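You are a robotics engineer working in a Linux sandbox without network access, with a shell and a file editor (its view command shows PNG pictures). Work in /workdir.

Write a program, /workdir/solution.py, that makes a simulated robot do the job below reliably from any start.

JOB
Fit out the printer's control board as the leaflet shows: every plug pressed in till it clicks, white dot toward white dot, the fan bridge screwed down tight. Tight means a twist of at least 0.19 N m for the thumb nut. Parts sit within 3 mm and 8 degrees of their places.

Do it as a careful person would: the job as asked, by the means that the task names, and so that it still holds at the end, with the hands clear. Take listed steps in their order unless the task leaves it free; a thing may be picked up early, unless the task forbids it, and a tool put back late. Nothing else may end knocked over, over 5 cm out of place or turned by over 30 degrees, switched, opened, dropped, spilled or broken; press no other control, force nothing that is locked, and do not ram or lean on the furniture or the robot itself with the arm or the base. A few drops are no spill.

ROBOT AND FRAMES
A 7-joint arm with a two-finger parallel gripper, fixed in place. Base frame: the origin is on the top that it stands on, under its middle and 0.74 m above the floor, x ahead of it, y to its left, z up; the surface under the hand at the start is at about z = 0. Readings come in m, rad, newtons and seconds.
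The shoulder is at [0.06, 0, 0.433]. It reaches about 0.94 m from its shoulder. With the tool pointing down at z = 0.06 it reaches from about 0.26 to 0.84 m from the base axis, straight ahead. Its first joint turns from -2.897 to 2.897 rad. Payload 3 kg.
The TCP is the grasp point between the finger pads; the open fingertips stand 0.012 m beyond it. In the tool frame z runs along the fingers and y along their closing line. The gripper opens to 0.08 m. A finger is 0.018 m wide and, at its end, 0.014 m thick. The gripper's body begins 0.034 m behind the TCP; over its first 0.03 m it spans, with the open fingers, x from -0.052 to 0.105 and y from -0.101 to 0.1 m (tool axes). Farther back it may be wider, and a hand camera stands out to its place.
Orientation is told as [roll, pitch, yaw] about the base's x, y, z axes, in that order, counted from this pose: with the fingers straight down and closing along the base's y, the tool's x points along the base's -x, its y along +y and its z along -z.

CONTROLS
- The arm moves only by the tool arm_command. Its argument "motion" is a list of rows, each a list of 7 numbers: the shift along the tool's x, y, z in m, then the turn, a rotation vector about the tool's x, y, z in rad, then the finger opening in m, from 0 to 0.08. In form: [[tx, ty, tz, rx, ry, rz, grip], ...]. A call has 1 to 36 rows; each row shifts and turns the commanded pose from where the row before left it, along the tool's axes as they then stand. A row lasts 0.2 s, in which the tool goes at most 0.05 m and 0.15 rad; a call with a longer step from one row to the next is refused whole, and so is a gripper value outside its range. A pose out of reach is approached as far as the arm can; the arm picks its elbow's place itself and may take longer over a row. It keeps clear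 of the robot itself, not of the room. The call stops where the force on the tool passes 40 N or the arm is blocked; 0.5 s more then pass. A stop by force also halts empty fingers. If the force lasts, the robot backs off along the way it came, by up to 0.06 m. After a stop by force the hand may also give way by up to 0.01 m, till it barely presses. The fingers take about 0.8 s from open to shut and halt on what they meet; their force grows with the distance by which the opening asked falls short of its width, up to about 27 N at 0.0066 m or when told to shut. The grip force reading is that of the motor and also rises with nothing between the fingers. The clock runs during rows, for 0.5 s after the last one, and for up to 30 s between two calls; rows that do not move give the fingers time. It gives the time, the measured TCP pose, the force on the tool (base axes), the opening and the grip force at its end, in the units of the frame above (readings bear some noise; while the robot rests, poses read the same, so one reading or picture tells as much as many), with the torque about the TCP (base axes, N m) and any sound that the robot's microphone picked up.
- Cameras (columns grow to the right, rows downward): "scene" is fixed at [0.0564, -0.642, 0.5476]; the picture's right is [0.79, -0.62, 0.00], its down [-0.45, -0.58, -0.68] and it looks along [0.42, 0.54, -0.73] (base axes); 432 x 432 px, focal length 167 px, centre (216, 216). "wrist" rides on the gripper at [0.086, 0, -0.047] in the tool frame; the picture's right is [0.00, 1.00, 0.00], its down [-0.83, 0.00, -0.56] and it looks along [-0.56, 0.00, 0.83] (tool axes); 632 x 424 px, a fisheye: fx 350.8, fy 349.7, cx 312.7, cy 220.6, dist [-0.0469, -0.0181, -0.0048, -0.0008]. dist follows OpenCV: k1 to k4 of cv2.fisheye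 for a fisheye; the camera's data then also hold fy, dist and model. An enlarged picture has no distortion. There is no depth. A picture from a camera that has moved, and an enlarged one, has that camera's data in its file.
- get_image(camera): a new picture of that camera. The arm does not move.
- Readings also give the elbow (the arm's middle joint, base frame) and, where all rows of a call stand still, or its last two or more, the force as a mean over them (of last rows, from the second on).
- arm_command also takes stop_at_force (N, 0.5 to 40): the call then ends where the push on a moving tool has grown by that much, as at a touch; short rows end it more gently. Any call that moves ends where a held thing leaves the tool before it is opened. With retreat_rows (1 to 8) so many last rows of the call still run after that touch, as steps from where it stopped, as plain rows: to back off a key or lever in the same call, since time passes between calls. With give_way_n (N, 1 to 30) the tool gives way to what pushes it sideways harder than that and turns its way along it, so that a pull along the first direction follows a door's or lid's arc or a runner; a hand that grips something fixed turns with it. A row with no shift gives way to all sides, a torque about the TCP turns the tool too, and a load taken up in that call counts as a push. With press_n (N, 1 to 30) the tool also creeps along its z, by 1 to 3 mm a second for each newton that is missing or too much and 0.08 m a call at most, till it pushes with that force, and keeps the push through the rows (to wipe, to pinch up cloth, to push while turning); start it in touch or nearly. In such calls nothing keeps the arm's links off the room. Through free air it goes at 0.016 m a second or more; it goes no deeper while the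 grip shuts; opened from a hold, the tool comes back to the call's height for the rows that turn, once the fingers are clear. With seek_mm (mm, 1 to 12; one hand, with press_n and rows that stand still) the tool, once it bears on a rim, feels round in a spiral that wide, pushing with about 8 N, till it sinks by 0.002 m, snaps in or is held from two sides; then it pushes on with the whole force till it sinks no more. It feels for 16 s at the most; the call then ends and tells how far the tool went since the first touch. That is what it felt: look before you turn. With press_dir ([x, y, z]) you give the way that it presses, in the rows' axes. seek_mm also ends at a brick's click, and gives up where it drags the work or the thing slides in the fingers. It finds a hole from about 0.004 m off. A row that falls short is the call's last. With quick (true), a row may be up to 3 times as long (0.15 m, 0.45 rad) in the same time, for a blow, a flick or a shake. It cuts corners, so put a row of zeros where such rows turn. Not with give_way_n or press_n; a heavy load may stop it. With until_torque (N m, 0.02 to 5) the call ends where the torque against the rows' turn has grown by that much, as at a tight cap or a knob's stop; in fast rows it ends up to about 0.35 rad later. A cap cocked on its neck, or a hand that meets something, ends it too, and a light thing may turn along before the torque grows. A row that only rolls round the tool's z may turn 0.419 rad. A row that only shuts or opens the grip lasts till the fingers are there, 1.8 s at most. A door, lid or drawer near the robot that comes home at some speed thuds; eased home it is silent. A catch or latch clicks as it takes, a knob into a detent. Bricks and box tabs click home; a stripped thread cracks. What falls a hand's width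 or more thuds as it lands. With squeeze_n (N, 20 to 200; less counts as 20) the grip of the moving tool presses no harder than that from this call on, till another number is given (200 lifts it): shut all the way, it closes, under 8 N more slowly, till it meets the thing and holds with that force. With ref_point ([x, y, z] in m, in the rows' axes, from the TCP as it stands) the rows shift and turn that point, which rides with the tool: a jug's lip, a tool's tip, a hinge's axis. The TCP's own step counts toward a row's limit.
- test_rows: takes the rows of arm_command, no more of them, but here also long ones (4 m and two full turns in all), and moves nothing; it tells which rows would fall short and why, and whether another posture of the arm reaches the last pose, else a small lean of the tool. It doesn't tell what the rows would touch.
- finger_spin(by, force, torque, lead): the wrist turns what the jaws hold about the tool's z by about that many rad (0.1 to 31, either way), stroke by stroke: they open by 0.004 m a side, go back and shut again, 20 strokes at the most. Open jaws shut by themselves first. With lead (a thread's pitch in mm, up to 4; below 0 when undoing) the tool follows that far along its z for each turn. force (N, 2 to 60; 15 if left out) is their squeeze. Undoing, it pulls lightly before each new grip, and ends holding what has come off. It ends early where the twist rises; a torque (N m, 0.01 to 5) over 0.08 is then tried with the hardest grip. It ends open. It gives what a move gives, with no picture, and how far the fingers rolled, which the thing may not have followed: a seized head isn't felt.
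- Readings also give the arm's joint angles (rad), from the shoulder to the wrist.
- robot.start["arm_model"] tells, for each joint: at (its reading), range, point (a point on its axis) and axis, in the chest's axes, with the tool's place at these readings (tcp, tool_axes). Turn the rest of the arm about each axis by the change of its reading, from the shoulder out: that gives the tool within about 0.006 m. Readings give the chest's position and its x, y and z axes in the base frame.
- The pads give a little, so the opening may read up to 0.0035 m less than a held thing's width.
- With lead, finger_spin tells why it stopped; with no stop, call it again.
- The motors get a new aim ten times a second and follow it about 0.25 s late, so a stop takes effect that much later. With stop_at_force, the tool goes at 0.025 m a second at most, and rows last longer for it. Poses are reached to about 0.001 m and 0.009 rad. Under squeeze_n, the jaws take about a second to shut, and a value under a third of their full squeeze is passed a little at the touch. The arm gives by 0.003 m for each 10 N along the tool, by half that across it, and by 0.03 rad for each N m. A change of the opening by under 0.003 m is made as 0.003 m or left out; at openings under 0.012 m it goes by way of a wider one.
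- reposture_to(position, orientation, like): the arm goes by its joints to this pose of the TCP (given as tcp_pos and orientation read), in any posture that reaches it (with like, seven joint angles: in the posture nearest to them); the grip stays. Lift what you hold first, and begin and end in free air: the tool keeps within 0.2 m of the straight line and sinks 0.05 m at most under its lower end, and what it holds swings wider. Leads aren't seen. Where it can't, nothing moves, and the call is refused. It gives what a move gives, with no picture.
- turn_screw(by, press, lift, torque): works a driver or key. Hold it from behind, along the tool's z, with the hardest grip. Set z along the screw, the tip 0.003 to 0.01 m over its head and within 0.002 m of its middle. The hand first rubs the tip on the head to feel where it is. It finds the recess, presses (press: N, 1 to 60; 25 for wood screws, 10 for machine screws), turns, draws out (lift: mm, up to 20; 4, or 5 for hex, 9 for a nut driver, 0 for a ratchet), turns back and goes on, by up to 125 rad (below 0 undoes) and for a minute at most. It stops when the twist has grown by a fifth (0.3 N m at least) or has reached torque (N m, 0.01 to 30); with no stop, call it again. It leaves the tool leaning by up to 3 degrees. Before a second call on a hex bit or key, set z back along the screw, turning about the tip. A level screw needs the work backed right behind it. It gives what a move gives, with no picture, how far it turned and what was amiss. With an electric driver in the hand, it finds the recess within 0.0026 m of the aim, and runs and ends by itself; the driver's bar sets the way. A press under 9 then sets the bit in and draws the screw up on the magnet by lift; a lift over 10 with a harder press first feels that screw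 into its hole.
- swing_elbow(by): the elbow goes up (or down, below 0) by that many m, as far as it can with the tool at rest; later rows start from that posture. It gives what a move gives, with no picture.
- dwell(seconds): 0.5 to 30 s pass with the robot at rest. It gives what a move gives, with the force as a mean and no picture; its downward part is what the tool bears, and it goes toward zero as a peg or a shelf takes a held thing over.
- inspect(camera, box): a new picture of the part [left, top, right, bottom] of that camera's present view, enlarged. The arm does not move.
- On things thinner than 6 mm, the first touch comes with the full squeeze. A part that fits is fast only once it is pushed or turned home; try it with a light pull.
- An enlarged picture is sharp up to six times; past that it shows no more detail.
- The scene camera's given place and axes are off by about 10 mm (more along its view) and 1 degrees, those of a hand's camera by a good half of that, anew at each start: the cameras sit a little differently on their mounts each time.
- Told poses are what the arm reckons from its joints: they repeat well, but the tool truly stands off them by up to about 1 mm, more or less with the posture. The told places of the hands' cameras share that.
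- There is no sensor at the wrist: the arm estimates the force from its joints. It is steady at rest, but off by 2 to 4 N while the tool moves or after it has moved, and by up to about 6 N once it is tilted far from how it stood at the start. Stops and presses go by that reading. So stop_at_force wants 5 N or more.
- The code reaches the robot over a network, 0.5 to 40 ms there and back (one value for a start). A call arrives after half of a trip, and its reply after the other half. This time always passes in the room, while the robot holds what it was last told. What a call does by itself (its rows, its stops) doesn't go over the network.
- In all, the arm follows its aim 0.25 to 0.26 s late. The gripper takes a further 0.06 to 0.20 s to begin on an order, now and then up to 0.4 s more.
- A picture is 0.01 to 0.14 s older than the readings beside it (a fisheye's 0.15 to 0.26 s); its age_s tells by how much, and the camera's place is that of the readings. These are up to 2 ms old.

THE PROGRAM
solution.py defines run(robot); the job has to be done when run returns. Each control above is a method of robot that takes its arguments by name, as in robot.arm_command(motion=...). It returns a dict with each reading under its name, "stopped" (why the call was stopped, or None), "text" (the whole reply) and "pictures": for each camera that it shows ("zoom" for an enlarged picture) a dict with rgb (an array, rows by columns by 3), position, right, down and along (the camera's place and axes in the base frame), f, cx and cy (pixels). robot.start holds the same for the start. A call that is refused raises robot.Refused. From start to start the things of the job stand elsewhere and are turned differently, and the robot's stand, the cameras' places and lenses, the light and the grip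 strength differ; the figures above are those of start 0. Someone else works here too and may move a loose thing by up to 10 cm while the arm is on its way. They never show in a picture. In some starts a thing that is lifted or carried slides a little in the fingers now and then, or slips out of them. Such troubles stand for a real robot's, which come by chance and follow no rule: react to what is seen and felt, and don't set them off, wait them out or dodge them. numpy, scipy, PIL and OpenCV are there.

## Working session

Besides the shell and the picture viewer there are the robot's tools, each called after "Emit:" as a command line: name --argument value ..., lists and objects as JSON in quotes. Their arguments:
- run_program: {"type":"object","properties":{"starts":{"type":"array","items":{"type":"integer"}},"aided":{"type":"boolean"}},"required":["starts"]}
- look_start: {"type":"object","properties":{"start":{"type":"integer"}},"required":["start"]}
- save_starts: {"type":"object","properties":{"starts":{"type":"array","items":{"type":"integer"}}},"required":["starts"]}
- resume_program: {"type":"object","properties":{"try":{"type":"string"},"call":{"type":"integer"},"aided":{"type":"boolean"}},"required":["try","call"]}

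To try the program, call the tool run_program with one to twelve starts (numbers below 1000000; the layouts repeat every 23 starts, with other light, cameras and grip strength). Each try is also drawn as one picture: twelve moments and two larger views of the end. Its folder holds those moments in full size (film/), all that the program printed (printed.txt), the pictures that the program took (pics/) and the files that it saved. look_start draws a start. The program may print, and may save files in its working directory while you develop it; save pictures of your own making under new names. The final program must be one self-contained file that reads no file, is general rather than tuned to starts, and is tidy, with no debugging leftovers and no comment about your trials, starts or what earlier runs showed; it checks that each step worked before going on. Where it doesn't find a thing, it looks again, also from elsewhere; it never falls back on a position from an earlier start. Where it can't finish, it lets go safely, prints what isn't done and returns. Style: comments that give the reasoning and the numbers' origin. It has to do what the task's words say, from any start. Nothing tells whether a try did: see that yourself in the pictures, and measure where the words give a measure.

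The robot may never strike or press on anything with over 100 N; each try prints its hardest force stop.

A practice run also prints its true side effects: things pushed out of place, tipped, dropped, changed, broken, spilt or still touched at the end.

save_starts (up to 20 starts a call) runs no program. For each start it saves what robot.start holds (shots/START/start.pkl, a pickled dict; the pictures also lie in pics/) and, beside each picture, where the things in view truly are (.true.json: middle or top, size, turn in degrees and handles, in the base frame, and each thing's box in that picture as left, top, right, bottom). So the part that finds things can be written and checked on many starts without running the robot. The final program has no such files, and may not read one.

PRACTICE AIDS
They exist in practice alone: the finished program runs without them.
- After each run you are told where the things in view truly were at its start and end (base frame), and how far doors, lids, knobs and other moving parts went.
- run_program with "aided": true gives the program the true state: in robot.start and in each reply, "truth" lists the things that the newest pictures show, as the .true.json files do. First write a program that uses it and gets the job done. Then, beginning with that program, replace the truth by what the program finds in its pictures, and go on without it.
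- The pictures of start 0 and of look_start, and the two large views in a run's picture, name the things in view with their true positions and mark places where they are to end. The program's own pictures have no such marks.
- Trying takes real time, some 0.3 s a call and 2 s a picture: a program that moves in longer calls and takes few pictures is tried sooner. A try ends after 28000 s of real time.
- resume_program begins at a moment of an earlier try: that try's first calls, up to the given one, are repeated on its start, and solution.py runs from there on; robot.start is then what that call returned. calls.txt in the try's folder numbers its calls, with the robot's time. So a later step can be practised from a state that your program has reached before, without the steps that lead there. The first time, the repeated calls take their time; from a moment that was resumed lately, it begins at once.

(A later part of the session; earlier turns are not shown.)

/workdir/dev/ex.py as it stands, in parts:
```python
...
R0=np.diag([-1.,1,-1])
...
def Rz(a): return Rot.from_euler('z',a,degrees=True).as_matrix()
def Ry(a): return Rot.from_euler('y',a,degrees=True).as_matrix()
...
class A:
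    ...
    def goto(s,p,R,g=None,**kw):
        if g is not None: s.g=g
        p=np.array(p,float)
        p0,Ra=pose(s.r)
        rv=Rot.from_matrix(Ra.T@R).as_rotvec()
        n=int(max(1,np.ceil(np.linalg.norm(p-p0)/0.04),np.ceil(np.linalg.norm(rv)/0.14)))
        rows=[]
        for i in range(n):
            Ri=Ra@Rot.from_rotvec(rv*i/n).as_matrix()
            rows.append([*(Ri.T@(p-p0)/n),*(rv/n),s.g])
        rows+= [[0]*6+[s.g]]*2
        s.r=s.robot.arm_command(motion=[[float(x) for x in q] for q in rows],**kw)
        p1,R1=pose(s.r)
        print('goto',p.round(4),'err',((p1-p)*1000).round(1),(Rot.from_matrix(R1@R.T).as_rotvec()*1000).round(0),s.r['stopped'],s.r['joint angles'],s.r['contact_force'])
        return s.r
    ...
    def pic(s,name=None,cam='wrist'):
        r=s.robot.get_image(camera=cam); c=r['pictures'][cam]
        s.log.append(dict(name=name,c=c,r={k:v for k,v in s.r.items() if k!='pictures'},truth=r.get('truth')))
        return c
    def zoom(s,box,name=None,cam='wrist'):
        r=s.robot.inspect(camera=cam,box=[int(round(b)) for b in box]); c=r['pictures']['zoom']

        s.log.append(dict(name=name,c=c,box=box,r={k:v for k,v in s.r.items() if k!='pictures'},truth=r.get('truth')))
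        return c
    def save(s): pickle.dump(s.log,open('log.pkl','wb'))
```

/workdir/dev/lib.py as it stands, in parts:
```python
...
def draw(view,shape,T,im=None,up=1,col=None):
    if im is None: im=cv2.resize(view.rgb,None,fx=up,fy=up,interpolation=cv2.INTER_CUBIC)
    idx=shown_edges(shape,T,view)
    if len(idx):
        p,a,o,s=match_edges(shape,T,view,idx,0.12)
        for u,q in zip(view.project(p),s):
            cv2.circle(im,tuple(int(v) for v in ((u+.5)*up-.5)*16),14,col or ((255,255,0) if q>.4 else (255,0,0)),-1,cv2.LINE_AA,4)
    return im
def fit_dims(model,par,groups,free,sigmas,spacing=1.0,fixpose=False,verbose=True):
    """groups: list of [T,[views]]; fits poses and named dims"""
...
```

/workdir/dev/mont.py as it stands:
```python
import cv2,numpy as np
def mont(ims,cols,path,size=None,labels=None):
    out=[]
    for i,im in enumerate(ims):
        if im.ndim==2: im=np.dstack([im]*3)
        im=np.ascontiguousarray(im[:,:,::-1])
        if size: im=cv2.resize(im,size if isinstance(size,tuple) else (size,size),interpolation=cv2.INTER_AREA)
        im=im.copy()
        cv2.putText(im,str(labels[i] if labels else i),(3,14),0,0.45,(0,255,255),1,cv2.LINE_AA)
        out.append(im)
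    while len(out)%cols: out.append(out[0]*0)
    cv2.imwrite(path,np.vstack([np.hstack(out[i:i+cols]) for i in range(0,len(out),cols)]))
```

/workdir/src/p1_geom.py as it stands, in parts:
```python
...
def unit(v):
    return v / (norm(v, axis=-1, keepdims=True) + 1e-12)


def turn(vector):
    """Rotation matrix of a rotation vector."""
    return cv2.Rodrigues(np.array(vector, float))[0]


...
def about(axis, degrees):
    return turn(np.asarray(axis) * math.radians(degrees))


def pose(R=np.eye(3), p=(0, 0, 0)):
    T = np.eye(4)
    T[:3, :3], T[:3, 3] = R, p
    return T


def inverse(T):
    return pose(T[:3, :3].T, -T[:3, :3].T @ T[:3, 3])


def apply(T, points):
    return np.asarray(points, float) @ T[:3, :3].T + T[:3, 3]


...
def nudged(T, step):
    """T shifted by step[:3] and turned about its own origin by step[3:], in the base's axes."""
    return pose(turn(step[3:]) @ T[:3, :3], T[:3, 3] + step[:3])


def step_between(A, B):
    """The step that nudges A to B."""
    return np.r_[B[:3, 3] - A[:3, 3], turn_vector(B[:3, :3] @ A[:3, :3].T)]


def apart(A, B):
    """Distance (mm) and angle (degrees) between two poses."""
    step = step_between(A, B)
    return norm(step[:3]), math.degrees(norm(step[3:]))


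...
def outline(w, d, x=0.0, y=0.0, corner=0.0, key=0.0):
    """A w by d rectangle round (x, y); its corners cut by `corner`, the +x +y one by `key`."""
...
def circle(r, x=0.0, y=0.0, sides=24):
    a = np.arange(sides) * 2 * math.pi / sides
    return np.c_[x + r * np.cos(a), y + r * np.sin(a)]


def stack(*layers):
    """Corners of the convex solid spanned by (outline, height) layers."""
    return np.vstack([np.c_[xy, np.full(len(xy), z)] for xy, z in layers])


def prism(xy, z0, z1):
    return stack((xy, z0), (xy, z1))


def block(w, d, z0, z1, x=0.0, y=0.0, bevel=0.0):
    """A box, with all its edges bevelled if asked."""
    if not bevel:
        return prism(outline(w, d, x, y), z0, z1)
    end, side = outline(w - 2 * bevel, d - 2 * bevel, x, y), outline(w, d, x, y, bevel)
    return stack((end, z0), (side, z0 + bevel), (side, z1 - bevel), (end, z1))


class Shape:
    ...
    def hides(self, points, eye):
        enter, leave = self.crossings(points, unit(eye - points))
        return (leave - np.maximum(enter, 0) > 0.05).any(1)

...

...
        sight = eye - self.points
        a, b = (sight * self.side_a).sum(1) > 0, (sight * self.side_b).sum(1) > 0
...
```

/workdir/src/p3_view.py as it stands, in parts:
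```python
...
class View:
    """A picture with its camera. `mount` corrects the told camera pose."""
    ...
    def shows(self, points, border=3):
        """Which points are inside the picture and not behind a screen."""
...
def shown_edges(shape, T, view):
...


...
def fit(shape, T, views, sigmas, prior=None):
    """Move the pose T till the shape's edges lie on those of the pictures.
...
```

View /workdir/pics/a.jpg

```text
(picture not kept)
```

```bash
cd /workdir; python3 - <<'EOF'
import re
s=open('src/p1_geom.py').read()
s=s[:s.index("    def visible_edges")]+'''    def facing_edges(self, eye):
        sight = eye - self.points
        a, b = (sight * self.side_a).sum(1) > 0, (sight * self.side_b).sum(1) > 0
        return np.flatnonzero(np.where(self.sharp, a | b, a ^ b))
'''
open('src/p1_geom.py','w').write(s)
s=open('src/p3_view.py').read()
s=s.replace('''    index = shape.visible_edges(apply(inverse(T), view.eye))
    return index[view.shows(apply(T, shape.points[index]))]
''','''    eye = apply(inverse(T), view.eye)
    index = shape.facing_edges(eye)
    index = index[view.shows(apply(T, shape.points[index]))]
    return index[~shape.hides(shape.points[index], eye)]
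''')
open('src/p3_view.py','w').write(s)
EOF
cat > dev/t_board2.py <<'EOF'
from lib import *
from types import SimpleNamespace as NS
L=pickle.load(open('/workdir/runs/007_start0/log.pkl','rb'))
_,Ts=pickle.load(open('/workdir/dev/board.pkl','rb'))
par=dict(W=220,D=140,dx=0,ds=32,dy=35,dw=17,dd=24,dh=7,dt=2.2,dc=1.2,de=1.5,ddx=9.2,ddy=16,dr=1.43,gx=-66,gs=26,gy=-40,gw=16.8,gd=13.8,gh=7.5,gt=2.2,gc=1.2,ge=1.5,gdx=9,gdy=11,f1=-12,f2=10,fy=-40,fw=5.6,fd=19.3,fh=6,ft=2.1,fc=1.2,fe=1.5,rx=38,ry=-40,rw=17,rd=21,rh=6,rt=2.2,rc=1.2,re=1.5,rdx=9.1,rdy=14.5,wx=68,wy=-40,ww=10.8,wd=23.8,wh=7,wt=2.2,wc=1.2,we=1.5,wdx=6.1,wdy=16,ux=94,uy=-40,uw=8.4,ud=15.7,uh=10.2,ut=1.6,uc=1.2,ue=1.5,px=96,pc=0,py=35,pr=2.9,pr2=2.9,pr3=2.2,ph1=33,ph2=45,ph=46,cy=64.5,cw=13,cd=6.5,ch=5.7,k1=-100,k2=-88,ky=-3,kh=7.8,kr=4,pw=258,pd=174,pz=-7.5,t=-1.6)
def sock(x,y,w,d,h,t,c,e):
    prof=[(0,0),(0,h),(t-c,h),(t,h-e),(t,0)]
    return [('black',stack(*[(outline(w-2*i,d-2*i,x,y)[[k-1,k]],z) for i,z in prof])) for k in range(4)]
def model(p):
    s=[('pcb',block(p.W,p.D,p.t,0)),('plate',block(p.pw,p.pd,p.pz-2,p.pz))]
    def dot(x,y): s.append(('white',prism(circle(p.dr,x,y,12),0,.02)))
    for i in range(-2,3):
        x=p.dx+i*p.ds; s+=sock(x,p.dy,p.dw,p.dd,p.dh,p.dt,p.dc,p.de); dot(x+p.ddx,p.dy+p.ddy); s.append(('white',block(p.cw,p.cd,0,p.ch,x,p.cy)))
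    for i in (-1,0,1):
        x=p.gx+i*p.gs; s+=sock(x,p.gy,p.gw,p.gd,p.gh,p.gt,p.gc,p.ge); dot(x+p.gdx,p.gy+p.gdy)
    for x in (p.f1,p.f2): s+=sock(x,p.fy,p.fw,p.fd,p.fh,p.ft,p.fc,p.fe)
    s+=sock(p.rx,p.ry,p.rw,p.rd,p.rh,p.rt,p.rc,p.re); dot(p.rx+p.rdx,p.ry+p.rdy)
    s+=sock(p.wx,p.wy,p.ww,p.wd,p.wh,p.wt,p.wc,p.we); dot(p.wx+p.wdx,p.wy+p.wdy)
    s+=sock(p.ux,p.uy,p.uw,p.ud,p.uh,p.ut,p.uc,p.ue)
    for k in (-1,1):
        c=lambda r:circle(r,p.pc+k*p.px,p.py,16)
        s.append(('white',prism(c(p.pr),0,p.ph1))); s.append(('white',stack((c(p.pr2),p.ph1),(c(p.pr2),p.ph2),(c(p.pr3),p.ph))))
    for k in (p.k1,p.k2): s.append(('white',prism(circle(p.kr,k,p.ky),0,p.kh)))
    return s
V=[View(l['c']) for l in L]
G=[[T,[v]] for T,v in zip(Ts,V)]
par,sh=fit_dims(model,par,G[13:],[k for k in par if k not in('gs','ds','dx','dy')],[.5,.4,.3,.3,.2,.2,.15,.15,.1,.1,.1],1.5)
for g in G: g[0],s=fit(sh,g[0],g[1],[.3,.2,.2,.1,.1,.1]); print(round(s,2),end=' ')
pickle.dump((par,[g[0] for g in G]),open('/workdir/dev/board2.pkl','wb'))
mont([draw(V[i],sh,G[i][0]) for i in (16,22)],2,'/workdir/pics/a.jpg')
Ts=[g[0] for g in G]
m=pickle.load(open('/workdir/shots/0/start.pkl','rb'))['arm_model']
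def fk(q):
    p=np.array(m['tcp']); R=np.array(m['tool_axes']).T
    for i in range(6,-1,-1):
        Q=turn(unit(np.array(m['axis'][i]))*(q[i]-m['at'][i]))
        p=Q@(p-m['point'][i])+m['point'][i]; R=Q@R
    return pose(R,(p+[0,0,0.433])*1000)
import ex
C=[sh.points[shown_edges(sh,T,v)] for T,v in zip(Ts,V)]; C=[c[np.linspace(0,len(c)-1,20).astype(int)] for c in C]
def res(z,mode):
    M=pose(turn(z[3:6]/1000),z[:3]); B=nudged(pose(about(Z,-45),[424,-283,9.5]),np.r_[z[6:9],z[9:12]/1000]); o=[]
    for i,v in enumerate(V):
        told=v.told
        q=np.array(L[i]['r']['joint angles'])
        if 'tcp' in mode: p,R=ex.pose(L[i]['r']); told=pose(told[:3,:3],p*1000+R@[85.8,-.3,-46.6])
        if 'fk' in mode: told=pose(told[:3,:3],apply(fk(q),[85.8,-.3,-46.6]))
        if 'j' in mode: told=fk(q+z[12:19]/1000)@inverse(fk(q))@told
        o.append((apply(told@M@inverse(v.told)@Ts[i],C[i])-apply(B,C[i])).ravel())
    return np.concatenate(o+[z[12:]*.05])
for mode in ('','tcp','fk','j'):
    r=least_squares(res,np.ones(19),args=(mode,),diff_step=1e-3); print('\n',mode,np.sqrt((r.fun**2).mean()).round(3),r.x)
    if mode in ('','j'): print(r.fun[:-7].reshape(29,20,3).mean(1).T.round(1))
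EOF
cd dev; time python3 t_board2.py
```

```text
score [0.69 0.74 0.71 0.76 0.7  0.75 0.77 0.8  0.7  0.78 0.76 0.8  0.7  0.77 0.73 0.77] rms 0.045
W=219.96, D=139.72, dx=0.00, ds=32.00, dy=35.00, dw=17.04, dd=23.65, dh=7.38, dt=2.03, dc=1.00, de=1.04, ddx=9.33, ddy=16.05, dr=1.46, gx=-65.90, gs=26.00, gy=-39.67, gw=16.71, gd=13.69, gh=7.40, gt=2.09, gc=1.02, ge=1.05, gdx=9.01, gdy=11.01, f1=-11.89, f2=10.14, fy=-39.69, fw=5.86, fd=19.07, fh=6.29, ft=2.05, fc=1.01, fe=1.08, rx=38.14, ry=-39.72, rw=16.63, rd=20.66, rh=5.38, rt=2.03, rc=0.99, re=1.08, rdx=9.02, rdy=14.58, wx=68.14, wy=-39.74, ww=10.65, wd=23.66, wh=7.44, wt=2.02, wc=0.98, we=1.15, wdx=6.08, wdy=16.01, ux=94.10, uy=-39.86, uw=7.97, ud=15.46, uh=10.57, ut=1.47, uc=1.48, ue=1.09, px=95.99, pc=0.01, py=34.99, pr=2.81, pr2=3.05, pr3=2.16, ph1=35.37, ph2=45.10, ph=45.41, cy=64.48, cw=12.71, cd=6.30, ch=5.95, k1=-100.00, k2=-87.99, ky=-2.95, kh=7.82, kr=4.04, pw=258.47, pd=174.56, pz=-7.35, t=-1.06
0.61 0.55 0.64 0.64 0.62 0.6 0.61 0.63 0.58 0.62 0.66 0.65 0.62 0.69 0.74 0.71 0.76 0.7 0.75 0.77 0.8 0.7 0.78 0.76 0.8 0.69 0.78 0.73 0.77 
  0.282 [ 1.79 -3.06  5.03  2.78  3.19 -6.01  0.35 -0.51  0.32  1.14 -3.16  0.31  0.    0.    0.    0.    0.    0.    0.  ]
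[[ 0.3 -0.2 -0.2  0.2  0.3  0.1  0.2  0.3  0.1  0.1 -0.3 -0.   0.3 -0.1 -0.4  0.3 -0.1 -0.3 -0.1  0.3  0.1 -0.3 -0.2 -0.1  0.1 -0.2 -0.1  0.1 -0.2]
 [ 0.1 -0.1 -0.1 -0.2 -0.2  0.3 -0.5  0.3 -0.2 -0.2 -0.1 -0.  -0.2 -0.1 -0.3  0.1  0.4 -0.1 -0.2  0.5  0.2 -0.  -0.1  0.2  0.2 -0.1  0.1  0.   0.2]
 [-0.4 -0.3 -0.4 -0.3 -0.3  0.1  0.3  0.3 -0.2 -0.6 -0.1 -0.4 -0.5  0.4  0.2  0.1  0.8  0.2 -0.   0.2  0.1  0.3 -0.   0.   0.1  0.6 -0.1 -0.2  0. ]]

 tcp 0.279 [ 2.13 -2.5   4.33  3.08  3.23 -5.87  0.78 -0.24  1.14  1.3  -2.66  0.27 -0.   -0.   -0.   -0.   -0.   -0.   -0.  ]

 fk 0.373 [ 1.91 -2.74  4.5   2.39  3.93 -6.93  0.79 -0.46  1.06  0.03 -2.69  1.44 -0.   -0.   -0.   -0.   -0.   -0.   -0.  ]

 j 0.249 [ 2.64 -2.57  4.    2.39 -2.1   1.7  -1.72  0.42 -0.81  4.47  1.02 -0.68  0.    5.33 -1.19 -0.89 -0.15  1.8  -9.54]
[[ 0.3 -0.1 -0.   0.   0.3  0.3  0.1  0.3  0.3 -0.  -0.  -0.   0.2 -0.1 -0.3  0.1 -0.1 -0.2  0.   0.2 -0.  -0.2 -0.2 -0.2 -0.1 -0.1 -0.1  0.  -0.3]
 [-0.   0.4 -0.2 -0.4 -0.3  0.  -0.2  0.4 -0.1 -0.1 -0.3 -0.2 -0.1 -0.  -0.1 -0.2  0.3  0.1 -0.1  0.4  0.1  0.2 -0.   0.1  0.1  0.2  0.1  0.1  0. ]
 [-0.3 -0.2 -0.3 -0.3 -0.2  0.2  0.2  0.4 -0.1 -0.5 -0.1 -0.3 -0.5  0.2  0.1 -0.   0.7  0.1 -0.1  0.2  0.1  0.2 -0.  -0.   0.   0.5 -0.1 -0.2  0.1]]
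real	0m9.401s
user	0m14.607s
sys	0m0.447s
```

```bash
cd /workdir
cd dev; python3 -c "
from lib import *
mont([pickle.load(open(f'../shots/{i}/start.pkl','rb'))['pictures']['scene']['rgb'] for i in range(24)],6,'../pics/a.jpg',320)
"
```

```text
(no output)
```

View /workdir/pics/a.jpg

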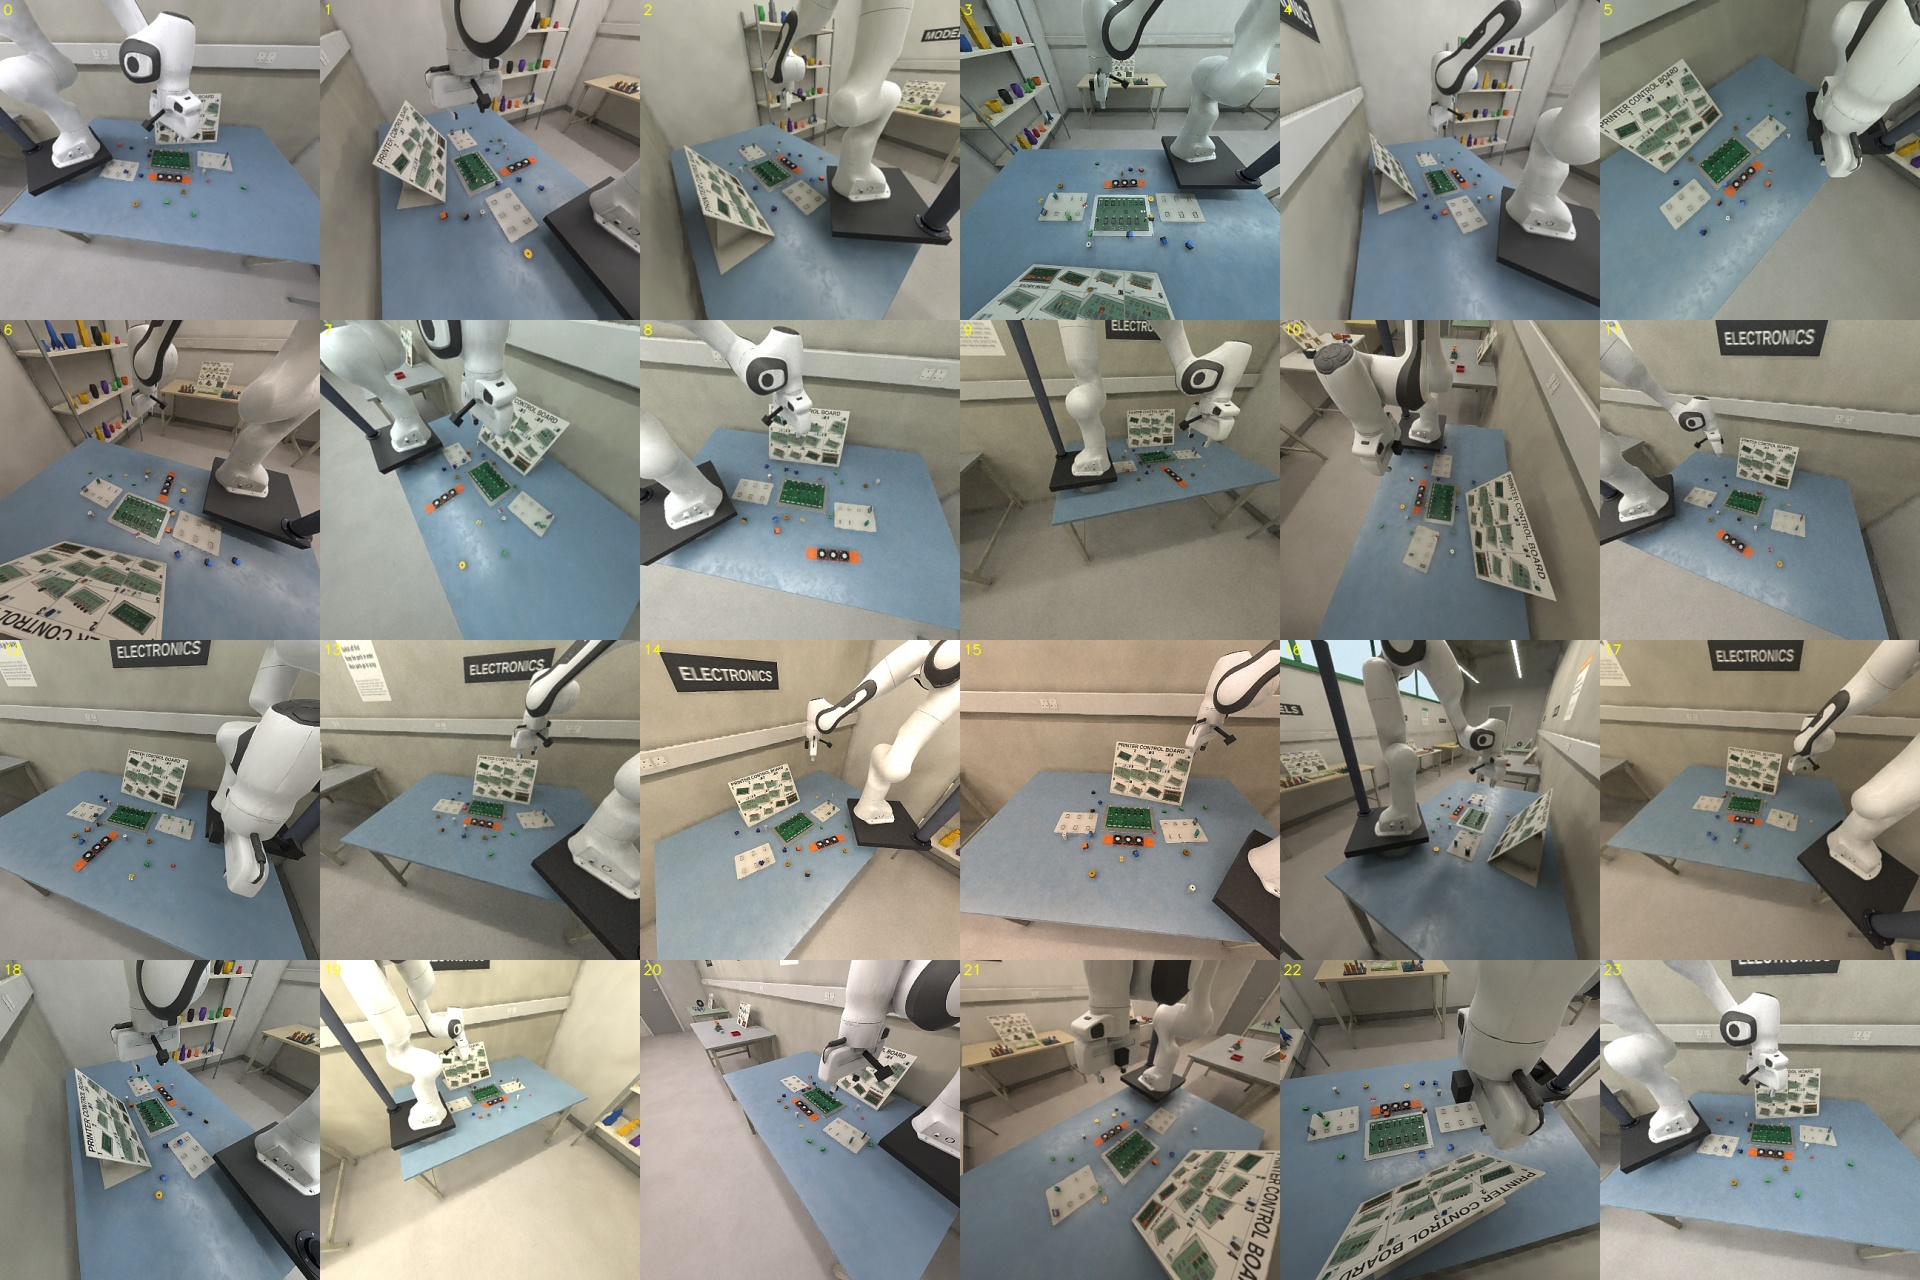

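```bash
cd /workdir; cat > src/p5_kin.py <<'EOF'
# ----------------------------------------------------------------------------------------------
# The arm's kinematics
# ----------------------------------------------------------------------------------------------

# Link vectors of robot.start["arm_model"] with all joints turned back to zero. There the joint
# axes are z, y, z, y, z, y, z and the tool's axes are the base's.
SHOULDER = np.array([60.0, 0, 433])
UPPER_ARM = np.array([82.5, 0, 316])
FOREARM = np.array([-82.5, 0, 384])
WRIST_TO_TCP = np.array([-88.0, 0, 207])
JOINT_LOW = np.array([-2.862, -1.728, -2.862, 0.105, -2.862, -0.576, -3.648])
JOINT_HIGH = np.array([2.862, 1.728, 2.862, 3.037, 2.862, 3.124, 2.077])
FINGERS_DOWN = np.diag([-1.0, 1, -1])


def _spin(angles, i, j):
    R = np.zeros(np.shape(angles) + (3, 3))
    R[..., 3 - i - j, 3 - i - j] = 1
    R[..., i, i] = R[..., j, j] = np.cos(angles)
    R[..., j, i] = np.sin(angles)
    R[..., i, j] = -R[..., j, i]
    return R


def spin_y(angles):
    return _spin(angles, 2, 0)


def spin_z(angles):
    return _spin(angles, 0, 1)


def forward(q):
    """Tool pose, elbow and wrist for joint angles q."""
    R = spin_z(q[0]) @ spin_y(q[1]) @ spin_z(q[2])
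    elbow = SHOULDER + R @ UPPER_ARM
    R = R @ spin_y(q[3])
    wrist = elbow + R @ FOREARM
    R = R @ spin_z(q[4]) @ spin_y(q[5])
    return pose(R @ spin_z(q[6]), wrist + R @ WRIST_TO_TCP), elbow, wrist


_ROLLS = np.arange(JOINT_LOW[6] + 0.03, JOINT_HIGH[6] - 0.02, 0.04)
_UNROLL = spin_z(-_ROLLS)


def postures(T):
    """All joint postures that reach the tool pose T, in closed form for each last-joint angle."""
    R6 = T[:3, :3] @ _UNROLL
    v6 = (T[:3, 3] - SHOULDER) @ R6 - WRIST_TO_TCP      # shoulder to wrist, in link 6's axes
    upper, fore = norm(UPPER_ARM), norm(FOREARM)
    bend = ((v6 ** 2).sum(1) - upper ** 2 - fore ** 2) / (2 * upper * fore)
    stretched = math.asin(UPPER_ARM[0] / upper) - math.asin(FOREARM[0] / fore)
    q4 = stretched + np.arccos(np.clip(bend, -1, 1))
    v4 = UPPER_ARM @ spin_y(q4) + FOREARM               # the same line in the forearm's axes
    ratio = v4[:, 2] / np.hypot(v6[:, 0], v6[:, 2])
    i = np.repeat(np.flatnonzero((abs(bend) < 1) & (abs(ratio) < 1)), 2)
    if not len(i):
        return np.zeros((0, 7))
    R6, v6, q4, v4 = R6[i], v6[i], q4[i], v4[i]
    q6 = np.resize([1, -1], len(i)) * np.arccos(ratio[i]) - np.arctan2(v6[:, 0], v6[:, 2])
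    v5 = np.einsum("nij,nj->ni", spin_y(q6), v6)
    q5 = np.arctan2(0, v4[:, 0]) - np.arctan2(v5[:, 1], v5[:, 0])
    R3 = R6 @ spin_y(-q6) @ spin_z(-q5) @ spin_y(-q4)
    q = np.c_[np.arctan2(R3[:, 1, 2], R3[:, 0, 2]), np.arccos(np.clip(R3[:, 2, 2], -1, 1)),
              np.arctan2(R3[:, 2, 1], -R3[:, 2, 0]), q4, q5, q6, _ROLLS[i]]
    q = np.vstack([q, q * [1, -1, 1, 1, 1, 1, 1] + [math.pi, 0, math.pi, 0, 0, 0, 0]])
    q[:, :6] = (q[:, :6] + math.pi) % (2 * math.pi) - math.pi
    return q[((q > JOINT_LOW + 0.02) & (q < JOINT_HIGH - 0.02)).all(1)]


def strain(q):
    """How awkward a posture is: joints near their stops, the arm stretched, the elbow swung out."""
    room = np.minimum(q - JOINT_LOW, JOINT_HIGH - q)
    return (3 * (np.maximum(1 - room / 0.35, 0) ** 2).sum(-1)
            + 3 * np.maximum((1.0 - q[..., 3]) / 0.5, 0) ** 2
            + 0.5 * q[..., 2] ** 2 + 0.15 * q[..., 4] ** 2)
EOF
cat > solution.py <<'EOF'
import sys,time; sys.path.insert(0,'/workdir/dev')
from lib import *
import ex
from ex import Rz,Ry,Rx,R0,Rot
def run(robot):
    a=ex.A(robot)
    def here(): p,R=ex.pose(a.r); return pose(R,p*1000)
    def rep(T,q=None):
        if q is None:
            Q=postures(T); q=Q[strain(Q).argmin()]
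        t=a.r['t']; t0=time.time(); q0=np.array(a.r['joint angles'])
        try: a.r=robot.reposture_to(position=list(T[:3,3]/1000),orientation=list(Rot.from_matrix(T[:3,:3]@R0).as_euler('xyz')),like=list(q))
        except robot.Refused as e: print('refused',e); return
        print('rep dt %.1f real %.1f'%(a.r['t']-t,time.time()-t0),'move',abs(q-q0).max().round(2),'dq',np.array(a.r['joint angles'])-q,step_between(T,here())*[1,1,1,1e3,1e3,1e3],a.r['stopped'])
    def look(name,P,yaw,pit,d,w=52):
        R=Rz(yaw)@Ry(pit)@R0
        rep(pose(R,np.array(P)-R@(ex.CAMP*1000+ex.CAMA*d)))
        return a.zoom([312-w,220-w,312+w,220+w],name) if w else a.pic(name)
    def cmd(rows,**k):
        T=here(); t=a.r['t']; a.r=robot.arm_command(motion=rows,**k); print('  cmd',np.sum(rows,0)[:3]*1000,'moved',T[:3,:3].T@step_between(T,here())[:3],here()[:3,3],'dt %.1f'%(a.r['t']-t),a.r['contact_force'],a.r['width'],a.r['stopped'])
    look('wide',[250,-150,0],-60,34,420,0); print(a.r['text'])
    look('wide',[150,-350,0],-90,34,420,0)
    look('wide',[420,-290,0],45,25,480,0)
    look('wide',[350,0,0],0,34,450,0)
    look('dholder',[157,-161,0],-60,45,330,100)
    look('relay',[245,28,9],0,50,240)
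    look('relay',[245,28,9],-90,10,240)
    look('relay',[245,28,9],90,10,240)
    look('bridge',[331,-376,9],45,20,300,130)
    look('bridge',[331,-376,9],-45,0,300,130)
    look('pholder',[623,-445,6],-45,20,300,110)
    look('pholder',[623,-445,6],0,0,300,110)
    for n,P in (('wifi',[694,-477,26]),('stick',[625,-502,27])):
        look(n,P,-45,-10,220); look(n,P,10,-15,220);  look(n,P,-80,-5,220)
    rep(pose(Rz(-70)@R0,[200,-560,120]))
    for i in range(4): cmd([[0]*6+[0.08]])
    for i in range(4): cmd([[0.0003]+[0]*5+[0.08]])
    for i in range(3): cmd([[0,-0.0003]+[0]*4+[0.08]])
    for g in (0.05,0.025,0.012,0.0):
        cmd([[0]*6+[g]]); a.zoom([312-100,324,312+100,424],'finger')
    for pit in (0,-20,-45,30):
        rep(pose(Rz(-90)@Ry(pit)@R0,[130,-540,60]))
        d=here()[:3,:3].T@[0,0,-.001]
        cmd([list(d*20)+[0,0,0,0.02]]*2)
        cmd([list(d*.5)+[0,0,0,0.02]]*24,stop_at_force=5); print(a.r['text'][:200])
        cmd([[0]*6+[0.02]]*3)
        cmd([list(d*.5)+[0,0,0,0.02]]+[[0]*6+[0.02]]*3)
        cmd([list(d*.5)+[0,0,0,0.02]]+[[0]*6+[0.02]]*3)
        cmd([list(d*-25)+[0,0,0,0.02]]*2)
    a.save()
EOF
cd dev; python3 -c "
from lib import *
q=np.array([-0.902, -0.04, -0.028, 2.566, -0.002, 0.614, -0.93]); T=forward(q)[0]; print(T)
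t=time.time(); Q=postures(T); print(time.time()-t,len(Q),max(apart(forward(x)[0],T)[0] for x in Q),Q[strain(Q).argmin()])"; (sleep 45; top -b -n 1 | head -12 > /tmp/top.txt) > /dev/null 2>&1 &
```

```text
[[  -1.     -0.      0.    327.43]
 [  -0.      1.     -0.   -358.45]
 [  -0.     -0.     -1.    279.31]
 [   0.      0.      0.      1.  ]]
0.0005269050598144531 87 8.676771314227237e-13 [-1.06 -0.04  0.13  2.57  0.01  0.61 -0.94]
```

Emit:
run_program --starts '[0]' --aided true

```text
start 0: the program ran to its end; ended at 94 s after 84 calls; force stops 4, the hardest at 64 N; side effects: none; picture: runs/008_start0/film.png
truly, at the start (base frame, m): fan bridge middle [0.331, -0.376, 0.007], turned -45.0 degrees; white spacer middle [0.411, -0.045, 0.017], turned -120.0 degrees; white spacer middle [0.495, -0.465, 0.017], turned 52.0 degrees; blue motor driver middle [0.222, -0.271, 0.008], turned 120.0 degrees; blue motor driver middle [0.339, -0.178, 0.011], turned 153.0 degrees; blue motor driver middle [0.293, -0.046, 0.008], turned -70.0 degrees; blue motor driver middle [0.171, -0.203, 0.014], turned -59.0 degrees; gold motor driver middle [0.371, -0.142, 0.009], turned 135.0 degrees; green terminal plug middle [0.233, -0.466, 0.008], turned 148.0 degrees; green terminal plug middle [0.577, -0.649, 0.008], turned -82.0 degrees; green terminal plug middle [0.288, -0.58, 0.008], turned -158.0 degrees; red fuse middle [0.477, -0.518, 0.003], turned -81.0 degrees; yellow fuse middle [0.536, -0.25, 0.003], turned 57.0 degrees; orange relay middle [0.245, 0.028, 0.009], turned 149.0 degrees; wireless module middle [0.694, -0.477, 0.026], turned -50.0 degrees; teal firmware stick middle [0.625, -0.502, 0.027], turned -50.0 degrees
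truly, at the end (base frame, m): fan bridge middle [0.331, -0.376, 0.007], turned -45.0 degrees; white spacer middle [0.495, -0.465, 0.017], turned 52.0 degrees; blue motor driver middle [0.222, -0.271, 0.008], turned 120.0 degrees; blue motor driver middle [0.171, -0.203, 0.014], turned -59.0 degrees; green terminal plug middle [0.233, -0.466, 0.008], turned 148.0 degrees; green terminal plug middle [0.577, -0.649, 0.008], turned -82.0 degrees; green terminal plug middle [0.288, -0.58, 0.008], turned -158.0 degrees; red fuse middle [0.477, -0.518, 0.003], turned -81.0 degrees; thumb nut middle [0.113, -0.389, 0.007], turned 55.0 degrees; thumb nut middle [0.33, -0.478, 0.007], turned 105.0 degrees; driver holder middle [0.157, -0.161, 0.006], turned -48.0 degrees
 cmd [ 1.4  13.41 37.66] moved [-0.52  1.5  -0.3 ] [ 148.9 -382.4   20.7] dt 0.9 [0.1, -2.5, 1.3] 0.02 stopped in row 2: the force on the tool passed its limit at 64 N (the readings are from after the stop); the commanded pose is now the measured one
  cmd [ 0.42  4.02 11.3 ] moved [-0.05  0.37  0.51] [ 149.1 -382.4   20.1] dt 0.6 [-0.8, -1.5, 1.2] 0.02 stopped in row 1: the force on the tool changed by as much as was asked; the commanded pose now lies on the row's line, as far along as the tool got
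t: 80.6
tcp_pos: [0.1491, -0.3824, 0.0201]
orientation: [-0.332, -0.033, -1.234]
contact_force: [-0.8, -1.5, 1.2]
wrist_torque: [0.4, -0.24, -0.14]
width: 0.02
finger_force: 0.1
joint angles: [-0.391,
  cmd [0. 0. 0.] moved [ 0.09 -0.   -0.11] [ 149.1 -382.3   20.2] dt 1.1 [-2.1, -0.5, 1.0] 0.0198 None
  cmd [0.02 0.17 0.47] moved [0. 0. 0.] [ 149.1 -382.3   20.2] dt 1.3 [-1.6, -0.1, 3.3] 0.0198 None
  cmd [0.02 0.17 0.47] moved [0. 0. 0.] [ 149.1 -382.3   20.2] dt 1.4 [-2.0, -0.4, 3.3] 0.0198 None
  cmd [ -1.75 -16.76 -47.08] moved [ -1.65 -17.1  -45.47] [ 148.1 -382.5   68.8] dt 0.9 [-2.7, -0.9, -1.0] 0.02 None
rep dt 1.9 real 0.8 move 1.2 dq [ 0.61 -0.04 -0.4   0.48  0.65 -0.56 -0.57] [  22.8    92.    -45.4  -288.16  -17.85  238.5 ] the force on the tool passed its limit at 40 N (the readings are from after the stop); the commanded pose is now the measured one
  cmd [-9.35  0.66 38.89] moved [-0.69 -0.48 -0.16] [ 152.5 -448.8   14.6] dt 0.8 [1.0, -1.0, 0.4] 0.02 stopped in row 2: the force on the tool passed its limit at 55 N (the readings are from after the stop); the commanded pose is now the measured one
  cmd [-2.81  0.2  11.67] moved [0.2  0.48 0.46] [ 152.9 -448.4   14.2] dt 1.1 [0.5, -0.5, 0.9] 0.02 stopped in row 3: the force on the tool changed by as much as was asked; the commanded pose now lies on the row's line, as far along as the tool got
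t: 89.1
tcp_pos: [0.1529, -0.4484, 0.0142]
orientation: [-0.003, 0.232, -1.332]
contact_force: [0.5, -0.5, 0.9]
wrist_torque: [0.21, 0.04, 0.11]
width: 0.02
finger_force: 0.0
joint angles: [-0.853, 0.
  cmd [0. 0. 0.] moved [0. 0. 0.] [ 152.9 -448.4   14.2] dt 1.1 [0.7, -0.4, 0.9] 0.02 None
  cmd [-0.12  0.01  0.49] moved [0. 0. 0.] [ 152.9 -448.4   14.2] dt 1.3 [0.6, -0.4, 0.8] 0.02 None
  cmd [-0.12  0.01  0.49] moved [-0.02  0.    0.1 ] [ 152.9 -448.4   14.1] dt 1.3 [0.4, 0.4, 3.6] 0.02 None
  cmd [ 11.69  -0.83 -48.61] moved [ 11.71  -0.   -47.89] [ 152.9 -448.    63.4] dt 0.9 [0.1, -1.3, -0.7] 0.02 None
```

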